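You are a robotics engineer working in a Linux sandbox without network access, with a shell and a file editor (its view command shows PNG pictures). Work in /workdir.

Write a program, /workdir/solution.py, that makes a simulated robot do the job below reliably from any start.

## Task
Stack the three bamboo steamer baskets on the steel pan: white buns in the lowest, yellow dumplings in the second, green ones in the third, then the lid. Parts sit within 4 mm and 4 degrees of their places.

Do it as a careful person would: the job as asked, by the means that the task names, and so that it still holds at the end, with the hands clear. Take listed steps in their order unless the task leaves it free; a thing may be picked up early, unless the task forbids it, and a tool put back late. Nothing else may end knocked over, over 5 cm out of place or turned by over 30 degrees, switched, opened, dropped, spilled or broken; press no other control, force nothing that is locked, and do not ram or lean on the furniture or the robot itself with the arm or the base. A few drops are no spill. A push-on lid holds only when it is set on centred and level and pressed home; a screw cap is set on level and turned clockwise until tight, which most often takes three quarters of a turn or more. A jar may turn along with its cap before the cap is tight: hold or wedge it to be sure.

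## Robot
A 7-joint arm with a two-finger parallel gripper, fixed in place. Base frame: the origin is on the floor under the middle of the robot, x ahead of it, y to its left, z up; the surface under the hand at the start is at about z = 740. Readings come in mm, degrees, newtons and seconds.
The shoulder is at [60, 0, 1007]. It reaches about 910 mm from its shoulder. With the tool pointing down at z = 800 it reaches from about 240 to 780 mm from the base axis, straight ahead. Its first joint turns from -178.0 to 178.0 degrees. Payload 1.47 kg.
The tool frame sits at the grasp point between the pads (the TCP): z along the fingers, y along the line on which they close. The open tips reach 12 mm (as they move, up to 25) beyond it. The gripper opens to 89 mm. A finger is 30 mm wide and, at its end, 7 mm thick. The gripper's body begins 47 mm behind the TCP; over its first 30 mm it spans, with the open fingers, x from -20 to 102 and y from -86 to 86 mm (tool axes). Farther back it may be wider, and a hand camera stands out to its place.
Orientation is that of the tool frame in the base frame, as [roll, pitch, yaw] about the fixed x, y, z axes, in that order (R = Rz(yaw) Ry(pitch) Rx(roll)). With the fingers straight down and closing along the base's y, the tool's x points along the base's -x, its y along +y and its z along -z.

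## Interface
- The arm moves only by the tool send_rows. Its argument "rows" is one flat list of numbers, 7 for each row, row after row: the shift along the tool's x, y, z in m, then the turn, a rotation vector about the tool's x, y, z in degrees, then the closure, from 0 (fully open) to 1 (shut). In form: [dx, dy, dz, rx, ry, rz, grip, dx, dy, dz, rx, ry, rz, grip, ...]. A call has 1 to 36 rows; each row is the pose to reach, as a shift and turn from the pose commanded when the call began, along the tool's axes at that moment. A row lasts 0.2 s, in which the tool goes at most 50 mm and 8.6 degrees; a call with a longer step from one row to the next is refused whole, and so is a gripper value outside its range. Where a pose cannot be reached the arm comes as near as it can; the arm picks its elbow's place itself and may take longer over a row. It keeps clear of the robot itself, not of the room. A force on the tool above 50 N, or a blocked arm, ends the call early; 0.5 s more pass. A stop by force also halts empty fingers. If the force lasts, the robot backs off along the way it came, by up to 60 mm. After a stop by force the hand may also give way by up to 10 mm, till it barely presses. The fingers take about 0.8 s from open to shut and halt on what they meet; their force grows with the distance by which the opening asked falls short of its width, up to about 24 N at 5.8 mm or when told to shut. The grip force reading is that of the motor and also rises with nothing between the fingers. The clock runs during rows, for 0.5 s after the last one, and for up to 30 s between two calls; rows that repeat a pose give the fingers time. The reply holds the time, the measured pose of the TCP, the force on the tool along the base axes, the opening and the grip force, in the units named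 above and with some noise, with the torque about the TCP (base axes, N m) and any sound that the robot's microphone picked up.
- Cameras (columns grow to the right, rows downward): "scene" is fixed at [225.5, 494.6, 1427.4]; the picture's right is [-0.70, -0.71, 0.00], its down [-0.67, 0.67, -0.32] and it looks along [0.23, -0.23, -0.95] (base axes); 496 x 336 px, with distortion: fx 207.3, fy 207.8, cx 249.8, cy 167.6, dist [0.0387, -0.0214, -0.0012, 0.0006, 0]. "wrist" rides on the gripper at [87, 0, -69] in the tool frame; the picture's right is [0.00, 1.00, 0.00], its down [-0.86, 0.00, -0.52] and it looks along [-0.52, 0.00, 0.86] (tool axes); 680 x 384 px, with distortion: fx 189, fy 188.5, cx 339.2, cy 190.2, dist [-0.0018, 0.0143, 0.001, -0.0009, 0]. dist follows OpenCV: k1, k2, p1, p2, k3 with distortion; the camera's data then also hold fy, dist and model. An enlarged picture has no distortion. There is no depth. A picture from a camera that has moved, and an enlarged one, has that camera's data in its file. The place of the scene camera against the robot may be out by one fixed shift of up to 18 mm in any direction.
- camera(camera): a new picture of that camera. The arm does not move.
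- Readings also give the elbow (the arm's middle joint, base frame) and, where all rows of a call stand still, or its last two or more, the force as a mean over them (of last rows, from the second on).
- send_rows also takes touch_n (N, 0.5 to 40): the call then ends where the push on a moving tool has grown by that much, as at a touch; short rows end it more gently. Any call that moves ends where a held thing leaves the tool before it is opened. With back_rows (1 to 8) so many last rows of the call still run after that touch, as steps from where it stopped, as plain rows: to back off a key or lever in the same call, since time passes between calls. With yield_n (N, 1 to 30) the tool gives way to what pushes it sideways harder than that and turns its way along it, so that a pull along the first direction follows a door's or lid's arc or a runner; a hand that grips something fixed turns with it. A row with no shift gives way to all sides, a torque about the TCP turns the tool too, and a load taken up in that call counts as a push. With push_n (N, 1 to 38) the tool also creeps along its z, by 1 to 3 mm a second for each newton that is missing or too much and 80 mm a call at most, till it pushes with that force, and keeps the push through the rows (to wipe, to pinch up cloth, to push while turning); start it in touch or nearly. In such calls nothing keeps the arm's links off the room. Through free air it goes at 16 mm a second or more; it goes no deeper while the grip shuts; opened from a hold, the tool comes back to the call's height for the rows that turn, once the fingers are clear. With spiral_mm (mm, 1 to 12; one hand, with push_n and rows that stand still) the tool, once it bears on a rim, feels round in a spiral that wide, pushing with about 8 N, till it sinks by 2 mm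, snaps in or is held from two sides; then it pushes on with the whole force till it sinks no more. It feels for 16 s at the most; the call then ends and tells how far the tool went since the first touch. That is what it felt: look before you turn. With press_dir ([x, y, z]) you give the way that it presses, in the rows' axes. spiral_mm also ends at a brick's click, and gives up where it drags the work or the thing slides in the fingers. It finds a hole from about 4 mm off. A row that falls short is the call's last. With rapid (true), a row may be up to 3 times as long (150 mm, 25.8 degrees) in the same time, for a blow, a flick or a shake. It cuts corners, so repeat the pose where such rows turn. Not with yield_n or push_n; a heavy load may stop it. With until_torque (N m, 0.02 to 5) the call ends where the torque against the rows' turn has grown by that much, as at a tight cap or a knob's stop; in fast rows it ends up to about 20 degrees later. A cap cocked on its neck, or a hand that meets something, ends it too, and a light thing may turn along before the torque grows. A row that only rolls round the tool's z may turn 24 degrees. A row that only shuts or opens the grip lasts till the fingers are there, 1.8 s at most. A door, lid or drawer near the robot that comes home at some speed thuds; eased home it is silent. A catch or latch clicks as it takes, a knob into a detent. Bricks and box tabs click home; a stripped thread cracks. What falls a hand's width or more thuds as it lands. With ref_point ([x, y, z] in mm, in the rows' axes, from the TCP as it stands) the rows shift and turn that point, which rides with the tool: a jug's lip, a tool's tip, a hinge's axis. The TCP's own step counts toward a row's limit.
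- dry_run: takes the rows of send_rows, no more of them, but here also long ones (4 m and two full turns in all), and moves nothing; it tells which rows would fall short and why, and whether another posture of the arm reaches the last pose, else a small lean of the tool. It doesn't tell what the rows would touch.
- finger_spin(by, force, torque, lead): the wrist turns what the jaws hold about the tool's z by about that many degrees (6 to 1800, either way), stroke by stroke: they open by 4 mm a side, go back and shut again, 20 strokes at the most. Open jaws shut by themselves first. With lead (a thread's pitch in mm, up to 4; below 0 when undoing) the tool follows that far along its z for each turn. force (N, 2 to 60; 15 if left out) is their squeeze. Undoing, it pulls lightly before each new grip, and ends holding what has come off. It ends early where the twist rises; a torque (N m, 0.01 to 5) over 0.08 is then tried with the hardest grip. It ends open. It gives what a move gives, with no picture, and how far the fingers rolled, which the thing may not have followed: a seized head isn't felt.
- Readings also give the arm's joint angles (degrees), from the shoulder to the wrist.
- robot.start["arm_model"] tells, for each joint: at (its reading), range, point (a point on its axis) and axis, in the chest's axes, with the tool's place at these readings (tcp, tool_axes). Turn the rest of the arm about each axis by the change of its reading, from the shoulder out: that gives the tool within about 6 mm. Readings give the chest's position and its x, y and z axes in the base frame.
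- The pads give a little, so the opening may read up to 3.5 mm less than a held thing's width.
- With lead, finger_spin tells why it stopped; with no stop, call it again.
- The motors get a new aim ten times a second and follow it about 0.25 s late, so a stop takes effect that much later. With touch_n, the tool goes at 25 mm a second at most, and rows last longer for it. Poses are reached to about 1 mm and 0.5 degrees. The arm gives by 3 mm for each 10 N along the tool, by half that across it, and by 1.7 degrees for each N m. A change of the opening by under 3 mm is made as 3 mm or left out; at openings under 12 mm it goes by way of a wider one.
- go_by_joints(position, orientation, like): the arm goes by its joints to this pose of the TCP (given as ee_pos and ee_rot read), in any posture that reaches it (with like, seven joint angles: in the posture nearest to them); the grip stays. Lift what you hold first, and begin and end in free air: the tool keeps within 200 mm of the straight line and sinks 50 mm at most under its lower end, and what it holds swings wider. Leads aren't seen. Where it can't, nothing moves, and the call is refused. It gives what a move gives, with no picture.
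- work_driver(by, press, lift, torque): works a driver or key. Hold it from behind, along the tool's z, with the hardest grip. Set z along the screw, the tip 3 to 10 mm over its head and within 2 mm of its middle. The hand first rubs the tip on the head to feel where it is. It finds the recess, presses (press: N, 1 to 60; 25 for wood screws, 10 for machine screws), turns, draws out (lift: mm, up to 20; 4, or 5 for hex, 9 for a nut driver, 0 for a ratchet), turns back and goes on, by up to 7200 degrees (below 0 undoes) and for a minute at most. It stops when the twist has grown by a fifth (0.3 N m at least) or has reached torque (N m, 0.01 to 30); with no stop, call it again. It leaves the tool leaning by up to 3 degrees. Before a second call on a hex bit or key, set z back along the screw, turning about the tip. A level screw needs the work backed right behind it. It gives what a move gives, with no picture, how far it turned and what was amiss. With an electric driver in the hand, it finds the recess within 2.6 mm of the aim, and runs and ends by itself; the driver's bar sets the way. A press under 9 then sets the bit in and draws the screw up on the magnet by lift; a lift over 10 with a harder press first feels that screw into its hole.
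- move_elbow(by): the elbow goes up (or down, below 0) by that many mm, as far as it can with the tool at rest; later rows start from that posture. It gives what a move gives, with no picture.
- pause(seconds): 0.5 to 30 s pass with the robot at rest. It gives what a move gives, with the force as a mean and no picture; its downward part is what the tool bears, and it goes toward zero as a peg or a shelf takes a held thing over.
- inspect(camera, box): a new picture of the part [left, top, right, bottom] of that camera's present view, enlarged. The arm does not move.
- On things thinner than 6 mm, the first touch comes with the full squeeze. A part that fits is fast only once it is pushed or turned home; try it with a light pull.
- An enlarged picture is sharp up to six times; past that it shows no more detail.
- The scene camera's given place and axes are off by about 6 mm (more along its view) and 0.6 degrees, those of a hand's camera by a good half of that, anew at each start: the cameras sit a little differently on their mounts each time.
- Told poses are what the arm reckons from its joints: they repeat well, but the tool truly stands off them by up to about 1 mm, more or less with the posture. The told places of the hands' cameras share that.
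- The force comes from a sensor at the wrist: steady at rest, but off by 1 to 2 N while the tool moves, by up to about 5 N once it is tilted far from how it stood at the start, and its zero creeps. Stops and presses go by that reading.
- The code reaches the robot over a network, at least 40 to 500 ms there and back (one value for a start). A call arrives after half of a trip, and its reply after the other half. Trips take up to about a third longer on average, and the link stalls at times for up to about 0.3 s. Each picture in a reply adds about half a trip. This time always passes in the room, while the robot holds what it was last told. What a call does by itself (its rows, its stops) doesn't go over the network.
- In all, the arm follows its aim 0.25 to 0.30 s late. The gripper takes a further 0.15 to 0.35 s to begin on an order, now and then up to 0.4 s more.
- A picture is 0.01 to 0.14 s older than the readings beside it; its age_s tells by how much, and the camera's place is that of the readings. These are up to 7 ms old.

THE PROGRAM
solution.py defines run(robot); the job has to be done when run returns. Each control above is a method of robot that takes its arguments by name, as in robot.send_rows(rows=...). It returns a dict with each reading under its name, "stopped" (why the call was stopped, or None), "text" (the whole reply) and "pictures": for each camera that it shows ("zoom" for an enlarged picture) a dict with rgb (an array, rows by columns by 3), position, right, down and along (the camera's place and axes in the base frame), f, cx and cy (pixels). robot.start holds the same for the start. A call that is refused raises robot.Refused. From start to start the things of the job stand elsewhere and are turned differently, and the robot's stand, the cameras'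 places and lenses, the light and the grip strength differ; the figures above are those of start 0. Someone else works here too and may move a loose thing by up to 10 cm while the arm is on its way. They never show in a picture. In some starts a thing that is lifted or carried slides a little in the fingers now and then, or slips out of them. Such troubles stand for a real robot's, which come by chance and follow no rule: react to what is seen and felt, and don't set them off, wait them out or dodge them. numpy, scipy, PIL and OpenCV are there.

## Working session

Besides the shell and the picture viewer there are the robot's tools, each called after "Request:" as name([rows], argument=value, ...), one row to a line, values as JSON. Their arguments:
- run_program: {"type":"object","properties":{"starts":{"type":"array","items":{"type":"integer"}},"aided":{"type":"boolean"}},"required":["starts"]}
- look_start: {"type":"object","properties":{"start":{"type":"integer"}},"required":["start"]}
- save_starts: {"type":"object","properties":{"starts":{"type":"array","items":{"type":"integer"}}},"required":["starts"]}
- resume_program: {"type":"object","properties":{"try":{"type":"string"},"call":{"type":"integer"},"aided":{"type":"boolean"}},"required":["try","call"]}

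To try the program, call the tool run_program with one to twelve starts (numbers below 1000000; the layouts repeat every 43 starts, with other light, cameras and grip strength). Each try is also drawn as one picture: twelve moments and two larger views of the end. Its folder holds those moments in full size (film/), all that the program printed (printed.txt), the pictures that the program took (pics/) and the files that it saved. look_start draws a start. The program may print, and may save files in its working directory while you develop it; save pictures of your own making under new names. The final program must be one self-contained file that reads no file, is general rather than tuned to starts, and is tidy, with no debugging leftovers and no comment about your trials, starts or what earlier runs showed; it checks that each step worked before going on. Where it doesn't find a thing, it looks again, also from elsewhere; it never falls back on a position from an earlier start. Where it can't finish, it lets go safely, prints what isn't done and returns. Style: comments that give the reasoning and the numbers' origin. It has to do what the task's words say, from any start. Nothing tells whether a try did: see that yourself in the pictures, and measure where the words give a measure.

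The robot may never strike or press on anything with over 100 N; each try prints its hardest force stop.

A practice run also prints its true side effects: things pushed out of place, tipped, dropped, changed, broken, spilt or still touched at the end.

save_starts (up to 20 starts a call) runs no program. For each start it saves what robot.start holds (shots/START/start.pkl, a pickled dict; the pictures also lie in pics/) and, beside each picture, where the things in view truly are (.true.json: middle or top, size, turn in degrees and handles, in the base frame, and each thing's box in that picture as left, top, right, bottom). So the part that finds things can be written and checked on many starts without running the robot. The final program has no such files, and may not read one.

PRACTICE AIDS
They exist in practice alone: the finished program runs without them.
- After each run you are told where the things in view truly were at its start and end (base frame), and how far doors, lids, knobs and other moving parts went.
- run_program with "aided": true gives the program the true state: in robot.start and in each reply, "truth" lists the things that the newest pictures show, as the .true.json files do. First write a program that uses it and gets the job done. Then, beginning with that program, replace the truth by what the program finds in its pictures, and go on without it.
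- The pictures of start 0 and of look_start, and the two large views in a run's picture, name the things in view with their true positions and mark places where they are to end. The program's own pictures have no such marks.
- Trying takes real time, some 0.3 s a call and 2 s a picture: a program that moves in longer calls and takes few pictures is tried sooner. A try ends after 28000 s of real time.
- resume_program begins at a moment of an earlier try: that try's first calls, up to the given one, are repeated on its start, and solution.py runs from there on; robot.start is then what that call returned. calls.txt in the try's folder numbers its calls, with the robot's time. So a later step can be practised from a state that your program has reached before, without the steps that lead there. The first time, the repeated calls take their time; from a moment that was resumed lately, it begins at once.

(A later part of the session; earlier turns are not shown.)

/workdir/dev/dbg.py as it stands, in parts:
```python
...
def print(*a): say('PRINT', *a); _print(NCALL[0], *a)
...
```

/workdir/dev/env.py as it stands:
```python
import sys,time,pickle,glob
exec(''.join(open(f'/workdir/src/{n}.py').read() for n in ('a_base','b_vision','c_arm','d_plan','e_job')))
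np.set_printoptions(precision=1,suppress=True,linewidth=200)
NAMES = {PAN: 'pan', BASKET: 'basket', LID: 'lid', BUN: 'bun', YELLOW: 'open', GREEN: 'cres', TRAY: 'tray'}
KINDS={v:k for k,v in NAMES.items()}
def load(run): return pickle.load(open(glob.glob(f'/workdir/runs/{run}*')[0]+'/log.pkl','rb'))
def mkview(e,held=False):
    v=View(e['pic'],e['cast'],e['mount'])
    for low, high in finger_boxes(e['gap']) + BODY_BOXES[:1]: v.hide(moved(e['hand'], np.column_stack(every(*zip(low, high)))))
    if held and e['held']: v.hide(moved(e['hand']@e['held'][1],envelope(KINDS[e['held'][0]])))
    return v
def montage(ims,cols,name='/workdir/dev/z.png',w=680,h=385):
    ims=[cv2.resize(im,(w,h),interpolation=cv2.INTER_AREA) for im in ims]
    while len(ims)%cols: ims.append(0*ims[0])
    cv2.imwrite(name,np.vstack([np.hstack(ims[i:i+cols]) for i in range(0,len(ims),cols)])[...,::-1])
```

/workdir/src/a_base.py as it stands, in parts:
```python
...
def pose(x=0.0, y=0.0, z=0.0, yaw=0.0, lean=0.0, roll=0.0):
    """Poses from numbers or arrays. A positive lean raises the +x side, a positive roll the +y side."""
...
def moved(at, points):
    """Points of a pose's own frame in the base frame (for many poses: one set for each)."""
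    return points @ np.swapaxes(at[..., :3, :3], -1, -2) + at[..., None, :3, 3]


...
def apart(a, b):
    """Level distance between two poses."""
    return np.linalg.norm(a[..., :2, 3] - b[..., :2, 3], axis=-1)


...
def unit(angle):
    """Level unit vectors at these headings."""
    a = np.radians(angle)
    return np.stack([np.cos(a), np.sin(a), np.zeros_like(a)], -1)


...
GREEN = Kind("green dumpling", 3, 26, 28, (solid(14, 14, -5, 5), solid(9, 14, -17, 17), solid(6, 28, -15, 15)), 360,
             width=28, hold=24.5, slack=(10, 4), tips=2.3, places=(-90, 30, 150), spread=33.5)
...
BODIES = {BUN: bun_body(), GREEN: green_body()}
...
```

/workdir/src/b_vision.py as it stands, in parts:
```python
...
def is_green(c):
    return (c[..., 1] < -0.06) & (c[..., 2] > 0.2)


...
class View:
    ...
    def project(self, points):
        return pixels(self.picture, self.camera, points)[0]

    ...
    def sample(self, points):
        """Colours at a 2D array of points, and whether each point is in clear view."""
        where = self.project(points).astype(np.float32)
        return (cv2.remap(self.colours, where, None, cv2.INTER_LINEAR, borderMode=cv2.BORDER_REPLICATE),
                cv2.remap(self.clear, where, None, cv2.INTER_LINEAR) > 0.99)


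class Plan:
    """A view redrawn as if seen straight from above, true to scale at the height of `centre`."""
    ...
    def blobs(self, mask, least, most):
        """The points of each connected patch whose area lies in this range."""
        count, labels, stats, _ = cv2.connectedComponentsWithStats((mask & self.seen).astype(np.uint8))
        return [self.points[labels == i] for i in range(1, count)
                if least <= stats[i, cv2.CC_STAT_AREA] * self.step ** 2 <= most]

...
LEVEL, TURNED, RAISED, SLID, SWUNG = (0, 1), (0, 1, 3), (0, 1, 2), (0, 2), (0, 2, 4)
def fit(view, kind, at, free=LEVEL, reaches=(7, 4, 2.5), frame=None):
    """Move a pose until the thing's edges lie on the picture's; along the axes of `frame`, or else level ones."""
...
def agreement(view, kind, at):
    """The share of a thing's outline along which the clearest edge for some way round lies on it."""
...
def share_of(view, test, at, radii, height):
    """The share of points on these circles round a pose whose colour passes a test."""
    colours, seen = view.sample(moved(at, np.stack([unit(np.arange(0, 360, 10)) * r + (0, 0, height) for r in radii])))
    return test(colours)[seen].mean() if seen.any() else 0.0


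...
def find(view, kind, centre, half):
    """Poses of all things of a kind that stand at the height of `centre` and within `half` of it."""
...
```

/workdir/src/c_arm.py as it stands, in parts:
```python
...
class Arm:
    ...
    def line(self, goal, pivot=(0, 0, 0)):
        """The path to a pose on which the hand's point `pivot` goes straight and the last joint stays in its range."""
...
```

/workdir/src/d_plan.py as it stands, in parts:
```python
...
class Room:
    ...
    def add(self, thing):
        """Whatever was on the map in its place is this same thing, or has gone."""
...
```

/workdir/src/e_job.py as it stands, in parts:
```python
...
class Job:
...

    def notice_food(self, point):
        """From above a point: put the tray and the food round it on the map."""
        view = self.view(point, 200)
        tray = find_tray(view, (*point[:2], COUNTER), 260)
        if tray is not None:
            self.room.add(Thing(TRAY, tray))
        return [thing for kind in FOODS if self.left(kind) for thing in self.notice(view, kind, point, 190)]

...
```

```bash
cd /workdir; for s in 4 5 8 9; do echo "=== $s"; sed -n '/review cres/,$p' runs/022_start$s/trace.txt | grep -v "offset\|review" | cut -c1-170 | awk '!/miss/ || !seen[substr($0,1,24)]++' | head -42; done
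```

```text
=== 4
219 fetch cres [132.4 586.4 744.  -51.1] err [ 0.4 -0.6  0. ] yaw -0.1 tilt 0.0/0
223   down short -0.0  [0.3, -0.3, 0.4] [131.7 586.5 771.1 -51.   -0.   -0.4] tw -134 st 516 xy 0.9
224 took cres [131.7 586.6 771.4 -51.   -0.   -0.4] tw -134 st 517 gap 25.6 F 1.1
226 hold 25.6 1.4 err [-0.8 -0.2  0.3] yaw 0.0 tilt 10.1/9
229   down short 0.5  [0.2, -0.4, 0.2] [450.5 461.1 925.7  -7.1  -0.2  -9.8] tw -57 st 591 xy 0.2
     miss cres 1.3 rad -0.1 tan 0.5 dz 0.0 turn 1.3 pan 0.3 err [0.7 0.3 0. ] yaw 0.3 tilt 0.0/0
235 fetch cres [238.6 541.4 744.  -62.5] err [0.6 0.4 0. ] yaw 0.5 tilt 0.0/0
239   down short 0.2  [0.2, -0.2, 0.3] [239.6 540.2 771.3 116.8   0.1   0. ] tw 45 st 493 xy 0.8
240 STOP stopped in row 2: the held thing left the tool; the commanded pose is now the measured one [0.2, -0.4, 0.1] 29.9
241 took cres [239.3 540.5 771.4 116.6  -0.2   0. ] tw 45 st 494 gap 25.2 F 1.1
244 hold 25.2 1.2 err [-0.3  1.3 -0.1] yaw -0.2 tilt 10.2/11
247   down short 0.2  [0.4, -0.4, 0.0] [481.1 501.4 925.4 -66.7   0.1  10.1] tw -117 st 562 xy 0.6
     miss cres 1.4 rad -0.2 tan 0.5 dz 0.0 turn 1.4 pan 0.3 err [0.6 0.1 0. ] yaw 0.4 tilt 0.0/0 
     miss cres 3.1 rad 2.1 tan -1.9 dz 0.0 turn 1.9 pan 0.3 err [-0.4 -0.6  0. ] yaw -0.1 tilt 0.0/0
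253 fetch cres [180.  515.9 744.  -39.2] err [ 0.  -0.1  0. ] yaw -0.2 tilt 0.0/0
257   down short 0.4  [0.2, -0.5, 0.3] [182.8 514.2 771.5 140.7   0.1  -0.1] tw 64 st 452 xy 0.9
258 took cres [182.9 514.2 771.7 140.7   0.1  -0.1] tw 64 st 452 gap 25.2 F 1.8
260 hold 25.2 1.7 err [-1.  -0.9 -0.6] yaw 0.2 tilt 10.1/11
263   down short -0.1  [0.2, -0.4, 0.2] [430.8 504.1 925.4  52.7  -0.1  10.1] tw -1 st 574 xy 0.8
     miss cres 3.2 rad 2.2 tan -2.0 dz 0.0 turn 1.6 pan 0.3 err [ 0.2 -0.7  0. ] yaw -0.4 tilt 0.0/0 
     miss cres 2.5 rad -0.3 tan -2.0 dz 0.0 turn 0.9 pan 0.3 err [ 1.2 -0.2  0. ] yaw -0.1 tilt 0.0/0
270   down short -0.4  [0.1, -0.7, 0.2] [483.9 499.2 923.7 114.7   0.1  -8.3] tw 65 st 568 xy 0.2
271 STOP stopped in row 2: the held thing left the tool; the commanded pose is now the measured one [0.3, -0.5, 0.5] 24.8
272 took cres [484.1 499.2 924.4 114.7   0.2  -8.3] tw 65 st 568 gap 24.8 F 0.0
274 PRINT green dumpling: it is not in the fingers; trying again
     miss cres 3.4 rad -0.4 tan -2.4 dz 0.0 turn 3.4 pan 0.3 err [ 0.7 -0.2  0. ] yaw 0.4 tilt 0.0/1 
     miss cres 2.4 rad -0.2 tan -1.8 dz 0.0 turn 0.9 pan 0.3 err [ 0.8 -0.4  0. ] yaw -0.1 tilt 0.0/0
279   down short 0.4  [0.2, -0.6, 0.4] [484.4 498.8 924.5 -63.7  -0.1   8. ] tw -113 st 569 xy 0.5
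280 took cres [484.4 498.8 924.5 -63.7  -0.1   8. ] tw -113 st 569 gap 24.8 F 0.0
282 PRINT green dumpling: it is not in the fingers; trying again
     miss cres 3.1 rad -0.4 tan -2.1 dz 0.0 turn 3.1 pan 0.3 err [0.3 0.2 0. ] yaw 0.1 tilt 0.0/1 
     miss cres 2.3 rad -0.2 tan -1.7 dz 0.0 turn 1.2 pan 0.3 err [ 0.6 -0.4  0. ] yaw 0.2 tilt 0.0/0
289 fetch lid [310.7 367.  740.  -41. ] err [ 0.7 -0.   0.5] yaw 0.0 tilt 0.0/0
293   down short 0.2  [0.2, -0.5, 0.2] [310.6 366.9 797.7  64.   -0.    0.2] tw 8 st 371 xy 0.1
294 took lid [310.6 366.9 797.9  64.    0.1   0.2] tw 8 st 370 gap 25.6 F 27.8
296 hold 25.6 28.1 err [ 0.3 -0.2  0.1] yaw 0.0 tilt 0.4/1
299   down short -0.1 touch [0.5, -0.5, 0.2] [456.5 490.2 990.8  98.    0.2   0.1] tw 47 st 600 xy 0.2
     miss lid 1.4 rad 1.2 tan -0.0 dz -0.9 turn -0.3 pan 0.3 err [ 0.3 -0.  -0.4] yaw -0.3 tilt 0.0/0
303 PRINT Done: the steamer is stacked and closed.
=== 5
236 fetch cres [ 81.1 465.6 744.  -40.3] err [-1.9 -0.4  0. ] yaw 0.7 tilt 0.0/0
240   down short 0.3  [-0.2, 0.2, 0.2] [ 81.2 465.9 771.4 -40.1  -0.3   0.2] tw -127 st 389 xy 0.2
241 took cres [ 81.2 465.8 771.3 -40.1  -0.3   0.2] tw -127 st 389 gap 25.5 F 1.9
244 hold 25.2 1.5 err [ 0.7 -1.  -0.3] yaw -0.3 tilt 10.1/11
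247   down short 0.4  [0.2, 0.3, 0.1] [441.8 396.2 925.5 112.7  -0.1 -10.1] tw 67 st 461 xy 1.2
     miss cres 3.3 rad -1.0 tan 2.7 dz 0.0 turn 1.1 pan 0.5 err [-2.6  0.3  0. ] yaw 0.9 tilt 0.0/0
253   down short 0.1  [-0.1, 0.4, 0.2] [441.9 397.6 924.2 113.9  -0.   -8. ] tw 68 st 469 xy 0.5
254 took cres [442.8 398.5 924.1 114.   -0.   -8. ] tw 68 st 471 gap 25.2 F 1.4
255 STOP stopped in row 6: the held thing left the tool; the commanded pose is now the measured one [0.1, 0.9, -0.1] 20.3
255 PRINT green dumpling: stopped in row 6: the held thing left the tool; the commanded pose is now the measured one; trying again
256 hold 20.3 13.2 err [-1.9 -0.   2. ] yaw -3.1 tilt 0.1/5
259   down short 1.3  [0.6, 1.1, 1.6] [442.6 398.8 925.4 113.9   0.1  -8.2] tw 68 st 470 xy 0.7
     miss cres 11.9 rad -2.1 tan 11.2 dz 0.0 turn 4.7 pan 0.5 err [-1.8 -0.   0. ] yaw 0.5 tilt 0.0/1
265   down short 0.6  [0.1, 0.4, 0.2] [437.2 404.6 924.7 -62.6  -0.1   7.7] tw -110 st 472 xy 0.4
266 STOP stopped in row 2: the held thing left the tool; the commanded pose is now the measured one [0.2, 0.4, 0.2] 24.9
267 took cres [436.2 404.8 923.7 -62.5  -0.2   8. ] tw -110 st 470 gap 25.2 F 0.2
269 PRINT green dumpling: it is not in the fingers; trying again
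     miss cres 12.2 rad -5.2 tan 10.5 dz 0.0 turn 6.8 pan 0.5 err [-2.5 -0.   0. ] yaw -0.5 tilt 0.0/1
274   down short 0.2  [0.1, 0.5, 0.2] [434.3 402.5 924.3 119.7  -0.3  -8.1] tw 73 st 467 xy 0.1
275 took cres [434.4 402.5 924.6 119.7  -0.3  -8.1] tw 73 st 467 gap 24.9 F 0.4
277 PRINT green dumpling: it is not in the fingers; trying again
     miss cres 13.4 rad -8.0 tan 10.2 dz 0.0 turn 9.3 pan 0.5 err [-2.1 -0.4  0. ] yaw 0.1 tilt 0.0/1
282   down short -0.4  [0.1, 0.3, 0.1] [431.9 401.3 923.7 122.2  -0.2  -7.9] tw 75 st 465 xy 0.4
283 took cres [431.9 401.3 924.  122.2  -0.2  -8. ] tw 75 st 464 gap 24.9 F 0.6
285 PRINT green dumpling: it is not in the fingers; trying again
     miss cres 14.6 rad -10.3 tan 9.9 dz 0.0 turn 12.3 pan 0.5 err [-1.9  0.3  0. ] yaw 0.0 tilt 0.0/1
290   down short -0.1  [0.1, 0.4, 0.4] [433.1 401.5 922.  -54.9  -0.3   0.1] tw -102 st 498 xy 0.2
292 took cres [432.6 401.9 922.  -54.9  -0.1  -0.3] tw -102 st 500 gap 24.9 F 0.6
294 hold 24.9 1.1 err [ 0.2 -0.1  0. ] yaw -0.4 tilt 10.3/12
297   down short -0.7  [0.0, 0.8, -0.2] [441.6 395.8 924.1 -67.3   0.1  10. ] tw -113 st 460 xy 0.6
     miss cres 1.8 rad -1.5 tan 0.5 dz 0.0 turn 1.2 pan 0.5 err [-2.5  0.1  0. ] yaw -0.0 tilt 0.0/1
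303 fetch cres [194.  441.1 744.  -52.4] err [-2.   0.1  0. ] yaw 0.6 tilt 0.0/0
307   down short -0.2  [0.0, 0.6, 0.1] [194.3 441.  770.9 126.9   0.2   0. ] tw 54 st 384 xy 0.4
308 STOP stopped in row 2: the held thing left the tool; the commanded pose is now the measured one [0.1, 0.5, 0.2] 24.9
309 took cres [194.1 440.9 770.9 126.9   0.1   0. ] tw 54 st 384 gap 24.9 F 0.6
311 hold 24.9 0.6 err [-0.5  0.9 -0.1] yaw -1.2 tilt 10.0/10
314   down short -0.7  [0.2, 0.8, 0.4] [393.9 401.8 924.   52.9   0.1  10. ] tw 3 st 478 xy 0.3
     miss cres 1.7 rad 0.7 tan 1.2 dz 0.0 turn 1.7 pan 0.5 err [-1.7 -0.1  0. ] yaw 0.5 tilt 0.0/0
320 fetch cres [141.7 405.1 744.  -28.1] err [-1.3  0.1  0. ] yaw 0.9 tilt 0.0/0
324   down short -0.2  [0.0, 0.4, 0.4] [141.  405.  770.9 -27.7   0.2  -0. ] tw -106 st 337 xy 0.1
325 took cres [141.2 405.2 771.  -27.7   0.2  -0. ] tw -106 st 337 gap 25.5 F 1.4
327 hold 25.5 1.8 err [-1.8 -0.2 -0.7] yaw 0.5 tilt 10.2/11
=== 8
218 fetch cres [ 89.6 428.8 744.  -40.8] err [-1.4 -1.2  0. ] yaw 0.2 tilt 0.0/0
222   down short -0.0  [0.2, -0.1, 0.0] [ 89.5 429.5 771.1 -40.8  -0.3   0.2] tw -127 st 353 xy 0.4
223 took cres [ 89.6 429.6 771.2 -40.8  -0.1  -0.2] tw -127 st 355 gap 25.2 F 7.2
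224 STOP stopped in row 2: the held thing left the tool; the commanded pose is now the measured one [0.2, 0.2, 0.2] 24.4
224 PRINT green dumpling: stopped in row 2: the held thing left the tool; the commanded pose is now the measured one; trying again
225 PRINT Putting it back: it is not in the fingers
230 fetch cres [ 89.1 428.  744.  -40.3] err [-0.9 -1.   0. ] yaw 0.7 tilt 0.0/0
234   down short -0.4  [0.2, 0.1, -0.2] [ 90.6 427.2 770.7 138.8  -0.   -0.2] tw 53 st 352 xy 0.6
235 took cres [ 89.9 427.2 770.8 138.8  -0.1   0. ] tw 53 st 353 gap 24.4 F 0.1
238 hold 24.9 0.3 err [-0.   0.9 -0.5] yaw -1.0 tilt 9.8/10
241   down short 0.1  [0.5, 0.0, -0.1] [444.5 393.2 924.7 -66.9  -0.1  10.1] tw -113 st 460 xy 0.4
247 fetch cres [202.4 402.  744.  -52.6] err [-0.6 -1.   0. ] yaw 0.4 tilt 0.0/0
251   down short 0.1  [0.5, -0.2, -0.3] [202.4 401.7 771.2 126.2   0.1   0.1] tw 56 st 351 xy 0.4
252 took cres [202.5 401.7 771.3 126.2   0.1   0.1] tw 56 st 351 gap 25.2 F 1.3
255 hold 25.2 1.7 err [-0.1  1.6 -0.1] yaw -1.2 tilt 10.1/10
258 STOP stopped in row 22: the held thing left the tool; the commanded pose is now the measured one [0.7, 0.5, 0.8] 24.9
260   down short 6.0 touch [0.3, 0.0, 0.2] [444.8 393.2 931.1 -67.1  -0.   10. ] tw -113 st 463 xy 0.3
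261 NEW crescent dumpling [441.0, 394.0, 937.0] yaw 113.0 tilt 16
262 NEW crescent dumpling [410.0, 374.0, 904.0] yaw 113.0 tilt 119
     miss cres 4.2 rad -2.6 tan -3.2 dz 0.0 turn 0.9 pan 0.0 err [-1.3 -2.1  0. ] yaw 0.9 tilt 0.0/0
268 NEW crescent dumpling [405.0, 372.0, 904.0] yaw 111.0 tilt 119
268   down short 10.0 touch [0.4, 0.0, 0.2] [442.8 390.  934.1 113.6  -0.3  -7.9] tw 68 st 469 xy 1.2
268 PRINT green dumpling: the fingers met something on the way down; trying again
273 fetch cres [149.1 367.1 744.  -29. ] err [-0.9 -0.9  0. ] yaw -0.0 tilt 0.0/0
277   down short 0.1  [0.5, -0.1, 0.1] [150.1 367.  771.2 150.3   0.1   0. ] tw 74 st 302 xy 0.4
278 STOP stopped in row 2: the held thing left the tool; the commanded pose is now the measured one [0.3, -0.2, 0.2] 30.4
279 took cres [150.1 367.  771.6 150.3   0.1   0. ] tw 74 st 302 gap 24.9 F 0.2
282 hold 24.9 0.9 err [-0.3  0.4 -0.7] yaw -0.9 tilt 10.0/10
286   down short 1.0 touch [0.4, 0.1, 0.2] [442.9 393.3 926.4 -66.9  -0.4   9.8] tw -113 st 460 xy 0.7
287 NEW crescent dumpling [435.0, 392.0, 932.0] yaw 114.0 tilt 45
288 NEW crescent dumpling [425.0, 386.0, 910.0] yaw 110.0 tilt 69
293 scan [409.9 399.9 740. ] [('lid', 274, 262), ('bun', 50, 324), ('tray', 198, 478)]
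296 scan [509.9 249.9 740. ] [('bun', 50, 324), ('tray', 198, 478), ('lid', 280, 263)]
299 scan [309.9 249.9 740. ] [('bun', 50, 324), ('tray', 198, 478), ('lid', 273, 262)]
302 scan [259.9 499.9 740. ] [('bun', 50, 324), ('lid', 272, 269), ('tray', 198, 477)]
305 scan [159.9 349.9 740. ] [('bun', 50, 324), ('tray', 198, 477), ('lid', 272, 262)]
308 scan [409.9  99.9 740. ] [('bun', 50, 324), ('tray', 198, 477), ('lid', 279, 258)]
311 scan [609.9  99.9 740. ] [('bun', 50, 324), ('tray', 198, 477), ('lid', 279, 258)]
314 scan [ 59.9 499.9 740. ] [('bun', 50, 324), ('lid', 279, 258), ('tray', 198, 476)]
314 PRINT Stopped: no green dumpling is to be seen. Not done: green dumpling, lid.
=== 9
210 fetch cres [ 63.8 540.  744.  -57.8] err [-2.2  1.   0. ] yaw 0.2 tilt 0.0/0
214   down short 0.1  [0.2, 0.4, -0.2] [ 64.8 540.5 771.2 -57.7  -0.2  -0. ] tw -147 st 464 xy 0.6
215 took cres [ 64.7 540.4 771.2 -58.2  -0.2  -0. ] tw -148 st 464 gap 24.8 F 2.1
217 hold 24.8 2.5 err [-1.7  0.4 -0.2] yaw -0.1 tilt 10.4/11
220   down short 0.5  [0.1, 0.0, -0.3] [413.7 427.4 925.5  -7.1  -0.1  -9.9] tw -57 st 544 xy 0.2
     miss cres 1.2 rad 0.2 tan -0.1 dz 0.0 turn 1.2 pan 0.0 err [-0.9  1.3  0. ] yaw 0.2 tilt 0.0/0
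226 fetch cres [164.5 482.2 744.  -69.6] err [-1.5  0.2  0. ] yaw 0.4 tilt 0.0/0
230   down short -0.4  [0.3, 0.3, -0.2] [164.9 481.6 770.7 109.6  -0.1  -0.3] tw 32 st 417 xy 0.3
231 STOP stopped in row 2: the held thing left the tool; the commanded pose is now the measured one [0.3, 0.3, -0.3] 24.0
232 took cres [164.8 481.6 771.  109.6  -0.1  -0.3] tw 32 st 417 gap 24.0 F 0.6
235 hold 24.0 0.3 err [-0.4  0.6 -0.2] yaw -0.9 tilt 9.9/10
238   down short 0.2  [0.1, 0.2, -0.3] [443.5 465.7 925.  -66.9  -0.1   9.9] tw -117 st 513 xy 0.5
     miss cres 1.3 rad 0.2 tan -0.2 dz 0.0 turn 1.3 pan 0.0 err [-0.7  1.3  0. ] yaw 0.3 tilt 0.0/0
244 fetch cres [103.3 463.5 744.  -45.8] err [-1.7  0.5  0. ] yaw 0.2 tilt 0.0/0
248   down short -0.0  [0.2, 0.4, -0.3] [106.5 460.5 771.1 133.5  -0.2  -0. ] tw 49 st 388 xy 0.7
249 took cres [106.5 460.5 771.3 133.5  -0.2  -0. ] tw 49 st 388 gap 25.2 F 1.8
252 hold 25.2 1.4 err [ 0.4  0.2 -1. ] yaw -0.9 tilt 9.7/9
257   down short 8.1 touch [0.0, 0.7, -0.3] [442.4 469.9 933.2 -67.3   0.3  10. ] tw -118 st 519 xy 0.5
258 NEW crescent dumpling [439.0, 468.0, 936.0] yaw 113.0 tilt 22
259 NEW crescent dumpling [415.0, 454.0, 904.0] yaw 120.0 tilt 119
     miss cres 2.6 rad -1.4 tan -1.6 dz 0.0 turn 0.6 pan 0.0 err [-0.5  0.6  0. ] yaw -0.4 tilt 0.0/0
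264 scan [409.9 449.9 740. ] [('tray', 181, 556), ('lid', 287, 325)]
267 scan [559.9 349.9 740. ] [('tray', 181, 556), ('lid', 293, 324)]
270 scan [309.9 599.9 740. ] [('lid', 293, 324), ('tray', 184, 557)]
273 scan [309.9 299.9 740. ] [('tray', 184, 557), ('lid', 287, 325)]
276 scan [209.9 449.9 740. ] [('lid', 286, 326), ('tray', 181, 556)]
279 scan [459.9 199.9 740. ] [('tray', 181, 556), ('lid', 292, 321)]
282 scan [109.9 599.9 740. ] [('lid', 292, 321), ('tray', 182, 555)]
285 scan [659.9 199.9 740. ] [('lid', 292, 321), ('tray', 182, 555)]
288 scan [ 59.9 349.9 740. ] [('lid', 292, 321), ('tray', 182, 555)]
291 scan [559.9  49.9 740. ] [('tray', 182, 555), ('lid', 290, 320)]
294 scan [409.9 -50.1 740. ] [('tray', 182, 555), ('lid', 293, 320)]
294 PRINT Stopped: no green dumpling is to be seen. Not done: green dumpling, lid.
```

```bash
cd /workdir; grep -v "hold\|offset" runs/022_start1/trace.txt | cut -c1-170 | head -70
```

```text
7 scan [251.5 604.4 740. ] [('pan', 491, 526), ('basket', 662, 218), ('basket', 618, 393), ('basket', 469, 274), ('tray', 247, 616), ('bun', 293, 659), ('bun', 368, 642),
17 cal [4, 4, 4, 4, 4] miss 0.15 [-0.13, -1.05, 1.2, -0.07, -0.13, -0.09] cast [0.  5.6 6.9]
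20 scan [559.8 350.1 740. ] [('bun', 293, 659), ('bun', 368, 642), ('bun', 282, 735), ('open', 307, 587), ('open', 238, 608), ('open', 173, 636), ('open', 223, 679), ('cr
22 fetch pan [487.8 527.4 740.  173. ] err [-1.2  2.4  0. ] yaw 0.0 tilt 0.0/0
24 review basket top err [-0.8  2.2  0. ] yaw -0.0 tilt 0.0/0
26 fetch basket [613.7 396.8 740.  -41.1] err [-1.3  2.8  0.5] yaw -0.1 tilt 0.0/0
30   down short -0.2  [-0.1, -0.3, -0.1] [589.1 336.  793.3 -21.3  -0.1  -0.1] tw -54 st 553 xy 0.9
31 took basket [589.2 336.  793.5 -20.8  -0.1  -0. ] tw -53 st 552 gap 7.5 F 28.3
36   down short 2.6 touch [0.5, 0.0, 0.1] [502.5 462.9 839.6  12.9   0.1   0.3] tw -33 st 569 xy 0.2
40 review basket top err [-0.8  2.2  0. ] yaw -0.0 tilt 0.0/0 
     miss basket 2.9 rad -1.1 tan 0.9 dz 2.9 turn 1.7 pan 0.0 err [-1.8  2.2  3.4] yaw -0.3 tilt 0.0/0
42   down short -0.2  [-0.3, -0.2, -0.1] [422.4 533.9 842.2  84.7   0.1  -0. ] tw 29 st 575 xy 0.3
43 took basket [422.7 533.7 842.5  84.6   0.1   0. ] tw 29 st 575 gap 7.5 F 27.8
48   down short 0.8 touch [0.2, -0.3, 0.3] [423.8 534.8 842.4  83.2   0.1   0.2] tw 27 st 577 xy 0.9
52 review basket top err [-0.8  2.2  0. ] yaw -0.0 tilt 0.0/0 
     miss basket 2.9 rad -0.5 tan 1.2 dz 2.9 turn 1.1 pan 0.0 err [-1.1  2.4  3.4] yaw 0.1 tilt 0.0/0
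54   down short -0.5  [0.0, -0.3, 0.2] [503.8 465.2 841.9  14.2  -0.    0.1] tw -32 st 573 xy 0.1
55 took basket [503.9 464.9 842.   13.7  -0.   -0. ] tw -33 st 573 gap 7.5 F 27.4
60   down short 2.9 touch [0.0, -0.1, 0.6] [502.4 464.6 842.1  12.8  -0.   -0. ] tw -34 st 572 xy 0.4
64 review basket top err [-0.8  2.2  0. ] yaw -0.0 tilt 0.0/0 
     miss basket 2.9 rad -1.5 tan 2.4 dz 2.9 turn 0.4 pan 0.0 err [-1.   2.8  3.4] yaw 0.4 tilt 0.0/0
66   down short -0.1  [-0.1, -0.4, 0.1] [491.  464.6 842.3   3.2  -0.   -0.2] tw -44 st 564 xy 0.1
67 took basket [491.2 464.3 842.5   3.1   0.1  -0.2] tw -44 st 564 gap 6.9 F 28.1
72   down short 2.5 touch [-0.5, -0.1, 0.5] [490.7 463.4 842.3   3.2   0.2   0.2] tw -44 st 562 xy 0.2
76 review basket top err [-0.8  1.2  0. ] yaw -0.0 tilt 0.0/0 
     miss basket 3.5 rad -2.5 tan 2.5 dz 3.0 turn 0.1 pan 0.0 err [-2.   2.9  3.5] yaw 0.1 tilt 0.0/0
78   down short -0.1  [-0.2, -0.4, 0.2] [421.3 526.9 842.4  92.8  -0.1  -0. ] tw 37 st 569 xy 0.7
79 took basket [422.  525.7 842.6  92.9  -0.3  -0. ] tw 37 st 569 gap 7.2 F 27.7
84   down short 0.9 touch [0.3, 0.1, 0.5] [422.4 523.6 842.2  92.8  -0.   -0.1] tw 38 st 567 xy 0.2
88 review basket top err [-0.8  1.2  0. ] yaw -0.0 tilt 0.0/0 
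     miss basket 3.0 rad -1.9 tan 1.2 dz 3.0 turn 1.7 pan 0.0 err [-1.5  2.6  3.5] yaw -0.3 tilt 0.0/0
90 review bun top err [-1.5  2.7  0.5] yaw -0.3 tilt 0.0/0
92 fetch bun [282.1 733.8 744.    0. ] err [-1.9  2.8  0.5] yaw 0.0 tilt 0.0/0
96   down short 0.0  [0.0, -0.1, -0.2] [281.7 721.  775.   90.2  20.3   0.2] tw 17 st 602 xy 0.5
97 STOP stopped in row 2: the held thing left the tool; the commanded pose is now the measured one [-0.1, 0.1, -0.3] 39.9
98 took bun [281.6 720.9 775.   90.3  20.1  -0.1] tw 17 st 602 gap 39.9 F 0.4
103   down short -0.1  [-0.1, 0.0, -0.4] [468.4 537.4 828.7 128.1  20.1  -0.2] tw 75 st 584 xy 0.2
107 review bun top err [-1.3  2.7  0.5] yaw -0.3 tilt 0.0/0 
     miss bun 2.0 rad 0.7 tan -0.0 dz 0.0 turn 0.0 pan 1.2 err [-1.7  2.8  0.5] yaw 0.0 tilt 0.0/0
109 fetch bun [367.4 642.3 744.    0. ] err [-0.6  2.3  0.5] yaw 0.0 tilt 0.0/0
113   down short 0.2  [-0.4, -0.3, 0.1] [356.1 641.1 774.7  -0.2  14.9   0.1] tw -65 st 606 xy 0.2
114 STOP stopped in row 2: the held thing left the tool; the commanded pose is now the measured one [-0.3, 0.0, 0.0] 40.5
116 took bun [355.9 641.3 774.7   0.3  15.   -0. ] tw -65 st 606 gap 39.9 F 0.4
121   down short -0.4  [0.1, -0.3, -0.2] [483.7 502.8 830.1 -97.   10.1  -0.1] tw -147 st 624 xy 0.4
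126 review bun top err [-1.5  2.7  0.5] yaw -0.3 tilt 0.0/0 
     miss bun 2.3 rad 0.7 tan -1.2 dz 0.0 turn 0.0 pan 1.2 err [-1.9  1.8  0.5] yaw 0.0 tilt 0.0/0 
     miss bun 1.9 rad 0.7 tan -0.0 dz 0.0 turn 0.0 pan 1.2 err [-1.8  2.7  0.5] yaw 0.0 tilt 0.0/0
128 fetch bun [293.  658.3 744.    0. ] err [-1.   2.3  0.5] yaw 0.0 tilt 0.0/0
132   down short -0.2  [-0.5, 0.0, 0.3] [ 291.7  656.7  772.6 -165.2   -5.2   -0.3] tw 124 st 607 xy 0.2
133 took bun [ 291.9  657.4  773.4 -165.1   -4.9    0.3] tw 124 st 611 gap 39.3 F 2.1
138   down short 0.3  [-0.5, 0.1, -0.2] [ 513.2  537.9  828.6 -157.   -10.     0.1] tw 153 st 593 xy 0.5
143 review bun top err [-1.6  2.5  0.5] yaw -0.3 tilt 0.0/0 
     miss bun 2.2 rad 0.7 tan -1.2 dz 0.0 turn 0.0 pan 1.2 err [-2.   1.5  0.5] yaw 0.0 tilt 0.0/0 
     miss bun 2.8 rad -0.7 tan 1.4 dz 0.0 turn 0.0 pan 1.2 err [-1.6  2.3  0.5] yaw 0.0 tilt 0.0/0 
     miss bun 1.9 rad 0.7 tan -0.0 dz 0.0 turn 0.0 pan 1.2 err [-1.9  2.5  0.5] yaw 0.0 tilt 0.0/0
145 review basket top err [-1.5  2.5  0.5] yaw -0.3 tilt 0.0/0
147 fetch basket [658.2 223.3 740.    5.3] err [-0.8  2.3  0.5] yaw 0.3 tilt 0.0/0
151   down short -0.1  [-0.1, 0.1, -0.3] [593.8 216.2 793.4  95.1  -0.    0.3] tw 73 st 502 xy 0.1
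152 took basket [593.8 216.2 793.5  95.1  -0.    0.2] tw 73 st 502 gap 7.5 F 27.9
157   down short 1.0 touch [-0.1, -0.1, 0.7] [422.5 534.4 888.7  82.8   0.1   0.1] tw 27 st 584 xy 0.4
161 review basket top err [-1.5  2.5  0.5] yaw -0.3 tilt 0.0/0 
     miss basket 2.8 rad -0.8 tan -0.1 dz 2.8 turn -0.0 pan 1.2 err [-1.5  1.9  3.3] yaw -0.0 tilt 0.0/0
163   down short -0.2  [-0.2, 0.0, 0.1] [421.8 536.1 891.1  82.9  -0.1  -0.3] tw 27 st 585 xy 0.2
164 took basket [422.2 535.6 891.4  82.9   0.1  -0.1] tw 27 st 585 gap 7.5 F 28.0
169   down short 0.5 touch [0.1, 0.4, 0.2] [422.8 535.5 891.1  82.9   0.1  -0. ] tw 27 st 585 xy 0.7
173 review basket top err [-1.5  2.5  0.5] yaw -0.3 tilt 0.0/0 
     miss basket 2.9 rad -0.1 tan 1.2 dz 2.9 turn 0.7 pan 1.2 err [-1.7  2.1  3.4] yaw -0.3 tilt 0.0/0
175   down short 0.1  [-0.4, 0.0, 0.2] [502.6 466.1 891.5  14.    0.1  -0.2] tw -32 st 582 xy 0.4
176 took basket [502.5 466.  891.4  13.9  -0.   -0.1] tw -33 st 582 gap 7.5 F 27.4
182   down short 3.1 touch [-0.2, -0.3, 0.6] [501.3 465.4 891.4  12.9  -0.    0. ] tw -34 st 581 xy 0.3
```

```bash
cd /workdir; for f in e5 e6 e7 e8; do echo "## $f"; cat dev/$f.py; done | cut -c1-220; ls runs | tr '\n' ' '
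```

```text
## e5
def run(robot):
    a=A(robot); a.n=60
    a.go([400,300,1000],tool(-40))
    a.go([450,250,950],tool(-135))
    G=lambda w:1-w/88.8
    pan=np.array(truth(robot.start,'pan')[0]['centre'])
    B=sorted(truth(robot.start,'basket'),key=lambda t:t['centre'][0])
    top=794
    def show(r,n): print('   truth',[(q['centre'],q['yaw'],q['tilt'],q['foot_top_z']) for q in truth(r,n)])
    for k,(t,off) in enumerate(zip(B,((0,0),(3,0),(0,6)))):
        P=np.array(t['centre'])
        R=tool(-135); y=R[:,1]*-65.5   # grip point from centre
        a.go(P+y+[0,0,top+60-768],R,g=G(30))
        a.go([*(P+y)[:2],797-3],hold=1)
        r=a.go(g=1,hold=4); print('grip',r['finger_gap'],r['grasp_force'],r['force'])
        robot.camera(camera='wrist')
        r=a.go(a.p+[0,0,top-740+25],hold=2); print('lift',r['finger_gap'],r['grasp_force'],r['force'],r['wrist_torque'])
        r=robot.camera(camera='wrist'); show(r,'basket')
        if k==0:
            z=robot.inspect(camera='scene',box=[120,130,240,210])
        r=a.go([*(pan+y)[:2]+off,a.p[2]],step=25,hold=1)
        r=a.go(a.p-[0,0,45],step=2,touch_n=4); print('down',r['ee_pos'],r['force'],r['wrist_torque'],(pan+y)[:2]+off)
        r=a.go(g=G(30),hold=3)
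        a.go(a.p+[0,0,70])
        a.go([pan[0]-45,pan[1]-45,top+57+130])
        a.zoom([pan[0],pan[1],top+50],170); r=robot.camera(camera='scene'); show(r,'basket')
        top=max(q['foot_top_z'][1] for q in truth(r,'basket'))
        if k==0:
            a.go([pan[0],pan[1],top+30],g=G(44))
            r=a.go(a.p-[0,0,70],step=2,touch_n=3); print('floor',r['ee_pos'][2]-23.8,top)
            a.go(a.p+[0,0,100])
    t=truth(robot.start,'lid')[0]; P=np.array(t['centre'])
    a.go([P[0],P[1],top+60],g=G(45))
    a.go([P[0]-60,P[1]-60,830]); a.zoom([P[0],P[1],775],150)
    a.go([P[0]+30,P[1]+30,850]); a.zoom([P[0],P[1],775],150)
    a.go([P[0],P[1],820])
    r=a.go(a.p-[0,0,40],step=2,touch_n=3); print('lid top',r['ee_pos'][2]-23.8)
    a.go(a.p+[0,0,2])
    r=a.go(g=1,hold=4); print('grip',r['finger_gap'],r['grasp_force'],r['force'])
    r=a.go(a.p+[0,0,top-740+25],hold=2); print('lift',r['ee_pos'],r['finger_gap'],r['grasp_force'],r['force'],r['wrist_torque'])
    robot.camera(camera='wrist'); robot.inspect(camera='scene',box=[120,130,240,210])
    r=a.go([*pan[:2],a.p[2]],step=25,hold=1)
    r=a.go(a.p-[0,0,45],step=2,touch_n=4); print('down',r['ee_pos'],r['force'],r['wrist_torque'])
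    r=a.go(g=G(45),hold=3)
    a.go(a.p+[0,0,70])
    a.go([pan[0]-45,pan[1]-45,top+57+100]); a.zoom([pan[0],pan[1],top+25],170)
    a.go([300,200,1080]);r=robot.inspect(camera='scene',box=[90,140,200,230]); show(r,'lid')
    pickle.dump(a.log,open('log.pkl','wb'))
## e6
def run(robot):
    a=A(robot); S=np.array([60,0])
    a.go([*(S+430*unit(42)),1060,42,28,0])
    a.pic('over')
    T=a.log[0]['truth']; get=lambda n:[np.array(t['centre']) for t in T if n in t['name']]
    c=np.mean(get('open'),0); h=heading(c); rr=np.linalg.norm(c[:2]-S)
    c2=S+unit(h)*min(rr,660)
    for dz,tw,lean,back in ((920,0,30,60),(890,-115,0,0),(890,115,0,0),(850,0,0,30)):
        a.go([*(c2-unit(h)*back),dz,h+tw,lean,0]); a.pic('cal',c,95)
    for n in ('bun','open','cres'):
        P=sorted(get(n),key=lambda p:np.linalg.norm(p[:2]-S))[0]; h=heading(P)
        a.go([*(P[:2]-unit(h)*20),820,h,0,0],gap=55); a.pic(n,P,45)
    for n,P,z in [('pan',get('pan')[0],794)]+[('basket',p,797) for p in get('basket')[1:]]+[('lid',get('lid')[0],770)]:
        h=heading(P); rr=np.linalg.norm(P[:2]-S)
        a.go([*(S+unit(h)*min(rr-85,720)),z+110,h,15,0]); a.pic(n,[P[0],P[1],z],115)
    if abs(robot.start['ee_pos'][0]+125.6)<1:
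        cam=robot.start['pictures']['scene']; P=np.array([450,250,1000.]); d=P+[0,0,100]-cam['position']; hd=np.degrees(np.arctan2(d[1],d[0]))
        for q in ([*P,hd+90,0,-35],[*P,hd,-35,0]):
            a.go(q); D=P-100*rotation(q)[:,2]-cam['position']; z=D@cam['along']; u=cam['cx']+cam['f']*(D@cam['right'])/z; v=cam['cy']+cam['f']*(D@cam['down'])/z
            r=robot.inspect(camera='scene',box=[int(u-100),int(max(0,v-75)),int(min(496,u+100)),int(v+75)])
            a.log.append(dict(tag='hand',pic=r['pictures']['zoom'],r={k:a.r[k] for k in ('ee_pos','ee_rot')}))
    pickle.dump(dict(log=a.log,start={k:v for k,v in robot.start.items()}),open('log.pkl','wb'))
## e7
def run(robot):
    a=A(robot)
    a.go([250,430,900,60,0,0],gap=0)
    c=np.array([251,474.]); ex=unit(-31); ey=unit(59)
    for d in (139,136,133,130,127,124):
        p=c-ey*d-ex*5
        a.go([*p,785,-31+180,0,0])
        a.go([*p,779,-31+180,0,0])
        R=rotation(a.q)
        r=robot.send_rows(rows=[float(x) for k in range(1,9) for x in (0,0,k*.002,0,0,0,1)],touch_n=3)
        print(d+7,round(r['ee_pos'][2]-24.3,1),[t['centre'] for t in r['truth'] if 'tray' in t['name']], ((np.array(r['ee_pos'][:2])-c)@-ey+7).round(1))
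        a.q[:3]=r['ee_pos']; a.go([*p,785,-31+180,0,0])
        if d==139: robot.camera(camera='wrist')
## e8

def run(robot):
    arm=Arm(robot); room=Room(arm); rng=np.random.default_rng(int(abs(robot.start['ee_pos'][0]*10)))
    def go(at): arm.follow([arm.line(at)],35)
    go(pose(250,450,1000,65,20)); T=robot.camera(camera='wrist')['truth']; out=[]
    for name,kind,holds in (('open',YELLOW,(32.2,31.4,30.6,29.8,29)),('bun',BUN,(43,42,41,40)),('cres',GREEN,(27,26.2,25.4,24.6))):
        for t in [t for t in T if name in t['name']]:
            P=np.array(t['centre'],float)
            if np.hypot(P[0]-60,P[1])>700: continue
            h=arm.heading(pose(*P)); line=[]
            for hold in holds:
                yaw=h+(wrap(t['yaw']-h,180) if kind is GREEN else rng.uniform(-70,70)); lean=0 if kind is GREEN else rng.choice([0,0,10,20])
                hand=pose(P[0],P[1],744+kind.tips+14*np.sin(np.radians(lean)),yaw,lean)@pose(z=tip_length(hold))
                arm.asked_gap=kind.width+10
                arm.follow([arm.line(raised(arm.at,40))],30)
                arm.follow([arm.line(raised(hand,40))],35); arm.follow([arm.line(hand)],10)
                arm.asked_gap=hold; t0=arm.reply['time_s']; st=arm.send(np.array([arm.at]*2)); a=arm.reply
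                st2=arm.send(np.array([raised(arm.at,z) for z in (3,9,18,27,33,36,36)])); b=arm.reply
                r=robot.pause(seconds=1.5)
                q=min((q for q in r['truth'] if name in q['name']),key=lambda q:np.linalg.norm(np.array(q['centre'][:2])-P[:2]))
                line.append('%g L%d %.1fs %s%.1f/%.1f %s%.1f/%.1f dz%d t%d'%(hold,lean,a['time_s']-t0,'!'*bool(st),a['finger_gap'],a['grasp_force'],'!'*bool(st2),r['finger_gap'],r['grasp_force'],q['centre'][2]-t['centre'
                arm.send(np.array([raised(hand,z) for z in (30,20,10,4,1,.5,.5)])); arm.asked_gap=kind.width+10; arm.send(np.array([arm.at]*2))
                q=min((q for q in arm.reply['truth'] if name in q['name']),key=lambda q:np.linalg.norm(np.array(q['centre'][:2])-P[:2]))
                P=np.array(q['centre'],float); t=dict(t,yaw=q['yaw'])
            out.append(name+' '+' | '.join(line))
    arm.rise(80)
    open('trace.txt','w').write('\n'.join(out)+'\n')
002_start1 005_start21 006_start17 007_start17 008_start17 009_start17 010_start17 011_start17 012_start11 012_start18 012_start21 012_start3 012_start7 012_start9 013_start17 014_start0 015_start0 016_start0 017_start0 017_start36 017_start42 017_start9 018_start0 019_start0 020_start0 021_start15 021_start18 021_start21 021_start33 021_start6 021_start9 022_start1 022_start10 022_start2 022_start4 022_start5 022_start6 022_start8 022_start9 
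```

```bash
cd /workdir; cat > dev/t10.py <<'EOF'
exec(open('dev/env.py').read())
# reviews of greens: what find does with each true one
ims=[]
for run in sys.argv[1:]:
    L=load(run)
    for e in L:
        if e['who'][-2]!='review' or not e['truth']: continue
        T=[t for t in e['truth'] if 'cres' in t['name'] and t['centre'][2]>890 and t['tilt']<5]
        if not T or any('lid' in t['name'] and t['centre'][2]>900 for t in e['truth']): continue
        v=mkview(e); c0=np.mean([t['centre'] for t in e['truth'] if 'basket' in t['name']],0)
        found=find(v,GREEN,np.r_[c0[:2],895],45); plan=Plan(v,np.r_[c0[:2],903],71,1.0); areas=[len(b) for b in plan.blobs(is_green(plan.colours),50,9000)]
        bad=False
        for t in T:
            at=fit(v,GREEN,pose(*t['centre'][:2],895,t['yaw']),TURNED)
            ok=any(apart(at,f)<5 for f in found)
            if not ok: print(run,e['call'],'MISSED agree %.2f'%agreement(v,GREEN,at),'green %.2f'%share_of(v,is_green,at,(3,7),14),areas); bad=True
        if bad and len(ims)<4:
            im=e['pic']['rgb'].copy(); ims+= [im, np.dstack([is_green(v.colours)*255]*3).astype(np.uint8)]
montage(ims,2)
EOF
python3 dev/t10.py 022_start8 022_start9 022_start1 022_start2 022_start4 022_start5 022_start6 022_start10
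```

```text
022_start8 245 MISSED agree 0.64 green 0.85 [706]
022_start8 271 MISSED agree 0.67 green 0.83 [1143, 717]
022_start8 290 MISSED agree 0.28 green 0.50 [2906]
022_start9 242 MISSED agree 0.74 green 0.89 [934, 734]
022_start9 261 MISSED agree 0.93 green 1.00 [2242, 775]
```

View /workdir/dev/z.png

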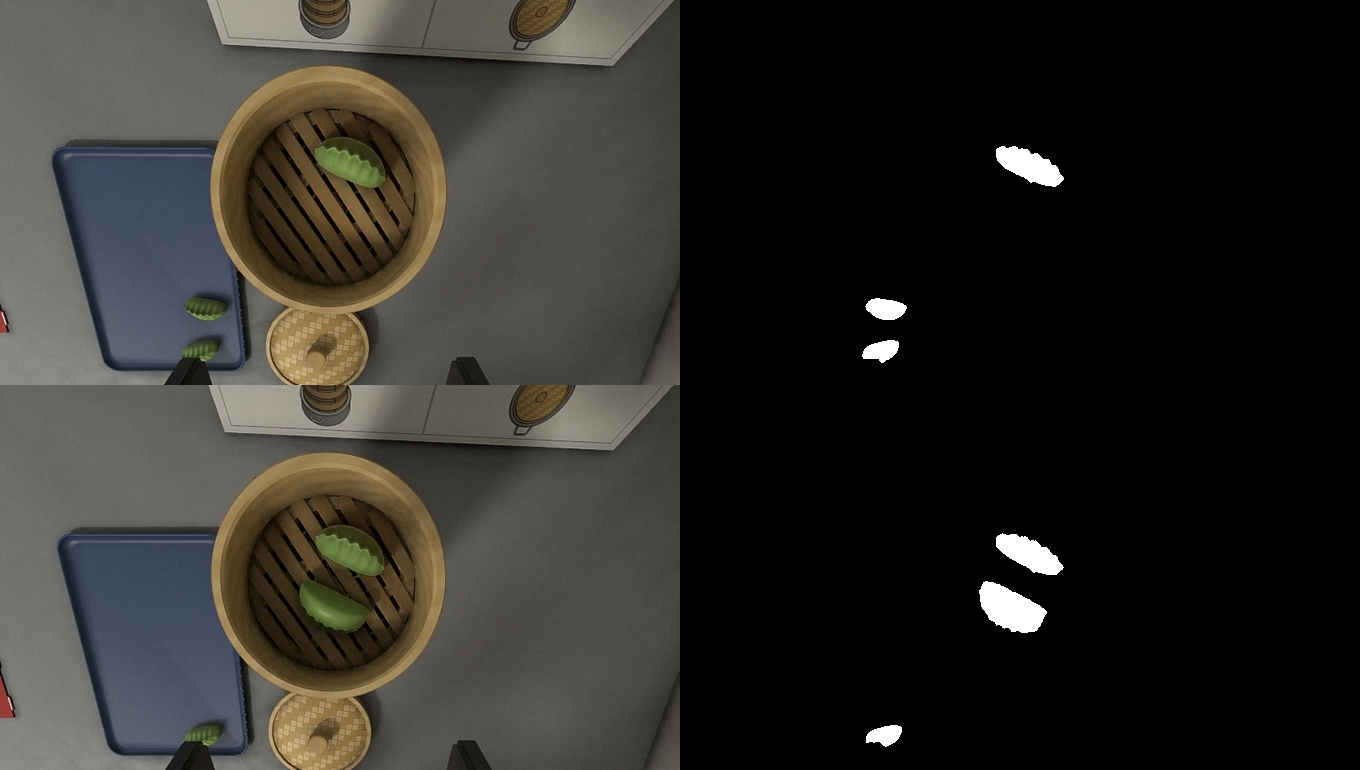

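```bash
cd /workdir; cat > dev/t11.py <<'EOF'
exec(open('dev/env.py').read())
tiles=[]
for run in sys.argv[1:]:
    L=load(run); tile=np.full((340,340,3),255,np.uint8); done=set()
    def put(c,col):
        c=c.reshape(-1,3); u=((c[:,1]+.5)/1.2*340).astype(int); w=(340-(c[:,2]+.4)/2*340).astype(int); ok=(u>=0)&(u<340)&(w>=0)&(w<340); tile[w[ok],u[ok]]=col
    for e in L[::-1]:
        who=e['who'][-2]
        if not e['truth'] or who in done: continue
        T=[t for t in e['truth'] if 'cres' in t['name'] and t['tilt']<5 and (t['centre'][2]>890)==(who=='review')]
        if who not in('review','notice_food') or len(T)<2 or any('lid' in t['name'] and t['centre'][2]>900 for t in e['truth']): continue
        v=mkview(e); done.add(who); m=np.zeros(v.clear.shape,np.uint8)
        for t in T:
            at=fit(v,GREEN,pose(*t['centre'][:2],t['centre'][2]-14,t['yaw']),TURNED); cv2.fillConvexPoly(m,cv2.convexHull(v.project(moved(at,BODIES[GREEN])).astype(np.int32)),1)
        k=lambda n:np.ones((n,n),np.uint8)
        put(v.colours[(cv2.dilate(m,k(41))>0)&~(cv2.dilate(m,k(9))>0)],(200,120,0) if who=='review' else (0,0,255))
        put(v.colours[cv2.erode(m,k(7))>0],(0,160,0) if who=='review' else (0,255,120))
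        for t in e['truth']:
            if 'open' in t['name'] and who!='review': put(v.sample(np.array(t['centre'])+(unit(np.arange(0,360,3.))*14.5+(0,0,10))[None])[0],(255,0,255))
    cv2.line(tile,(int(.5/1.2*340),0),(int(.5/1.2*340),340),(0,0,0)); cv2.line(tile,(0,272),(340,272),(0,0,0))
    for g in (.3,):
        P=[(int((c1+.5)/1.2*340),int(340-(g+2*c1+.4)/2*340)) for c1 in (-.5,.7)]; cv2.line(tile,*P,(255,0,0))
    cv2.putText(tile,run,(5,15),0,.5,(0,0,0)); tiles.append(tile)
montage(tiles,4,w=340,h=340)
EOF
python3 dev/t11.py 022_start8 022_start9 022_start1 022_start2 022_start4 022_start5 022_start6 022_start10 021_start15 021_start18 021_start21 021_start33
```

```text
(no output)
```

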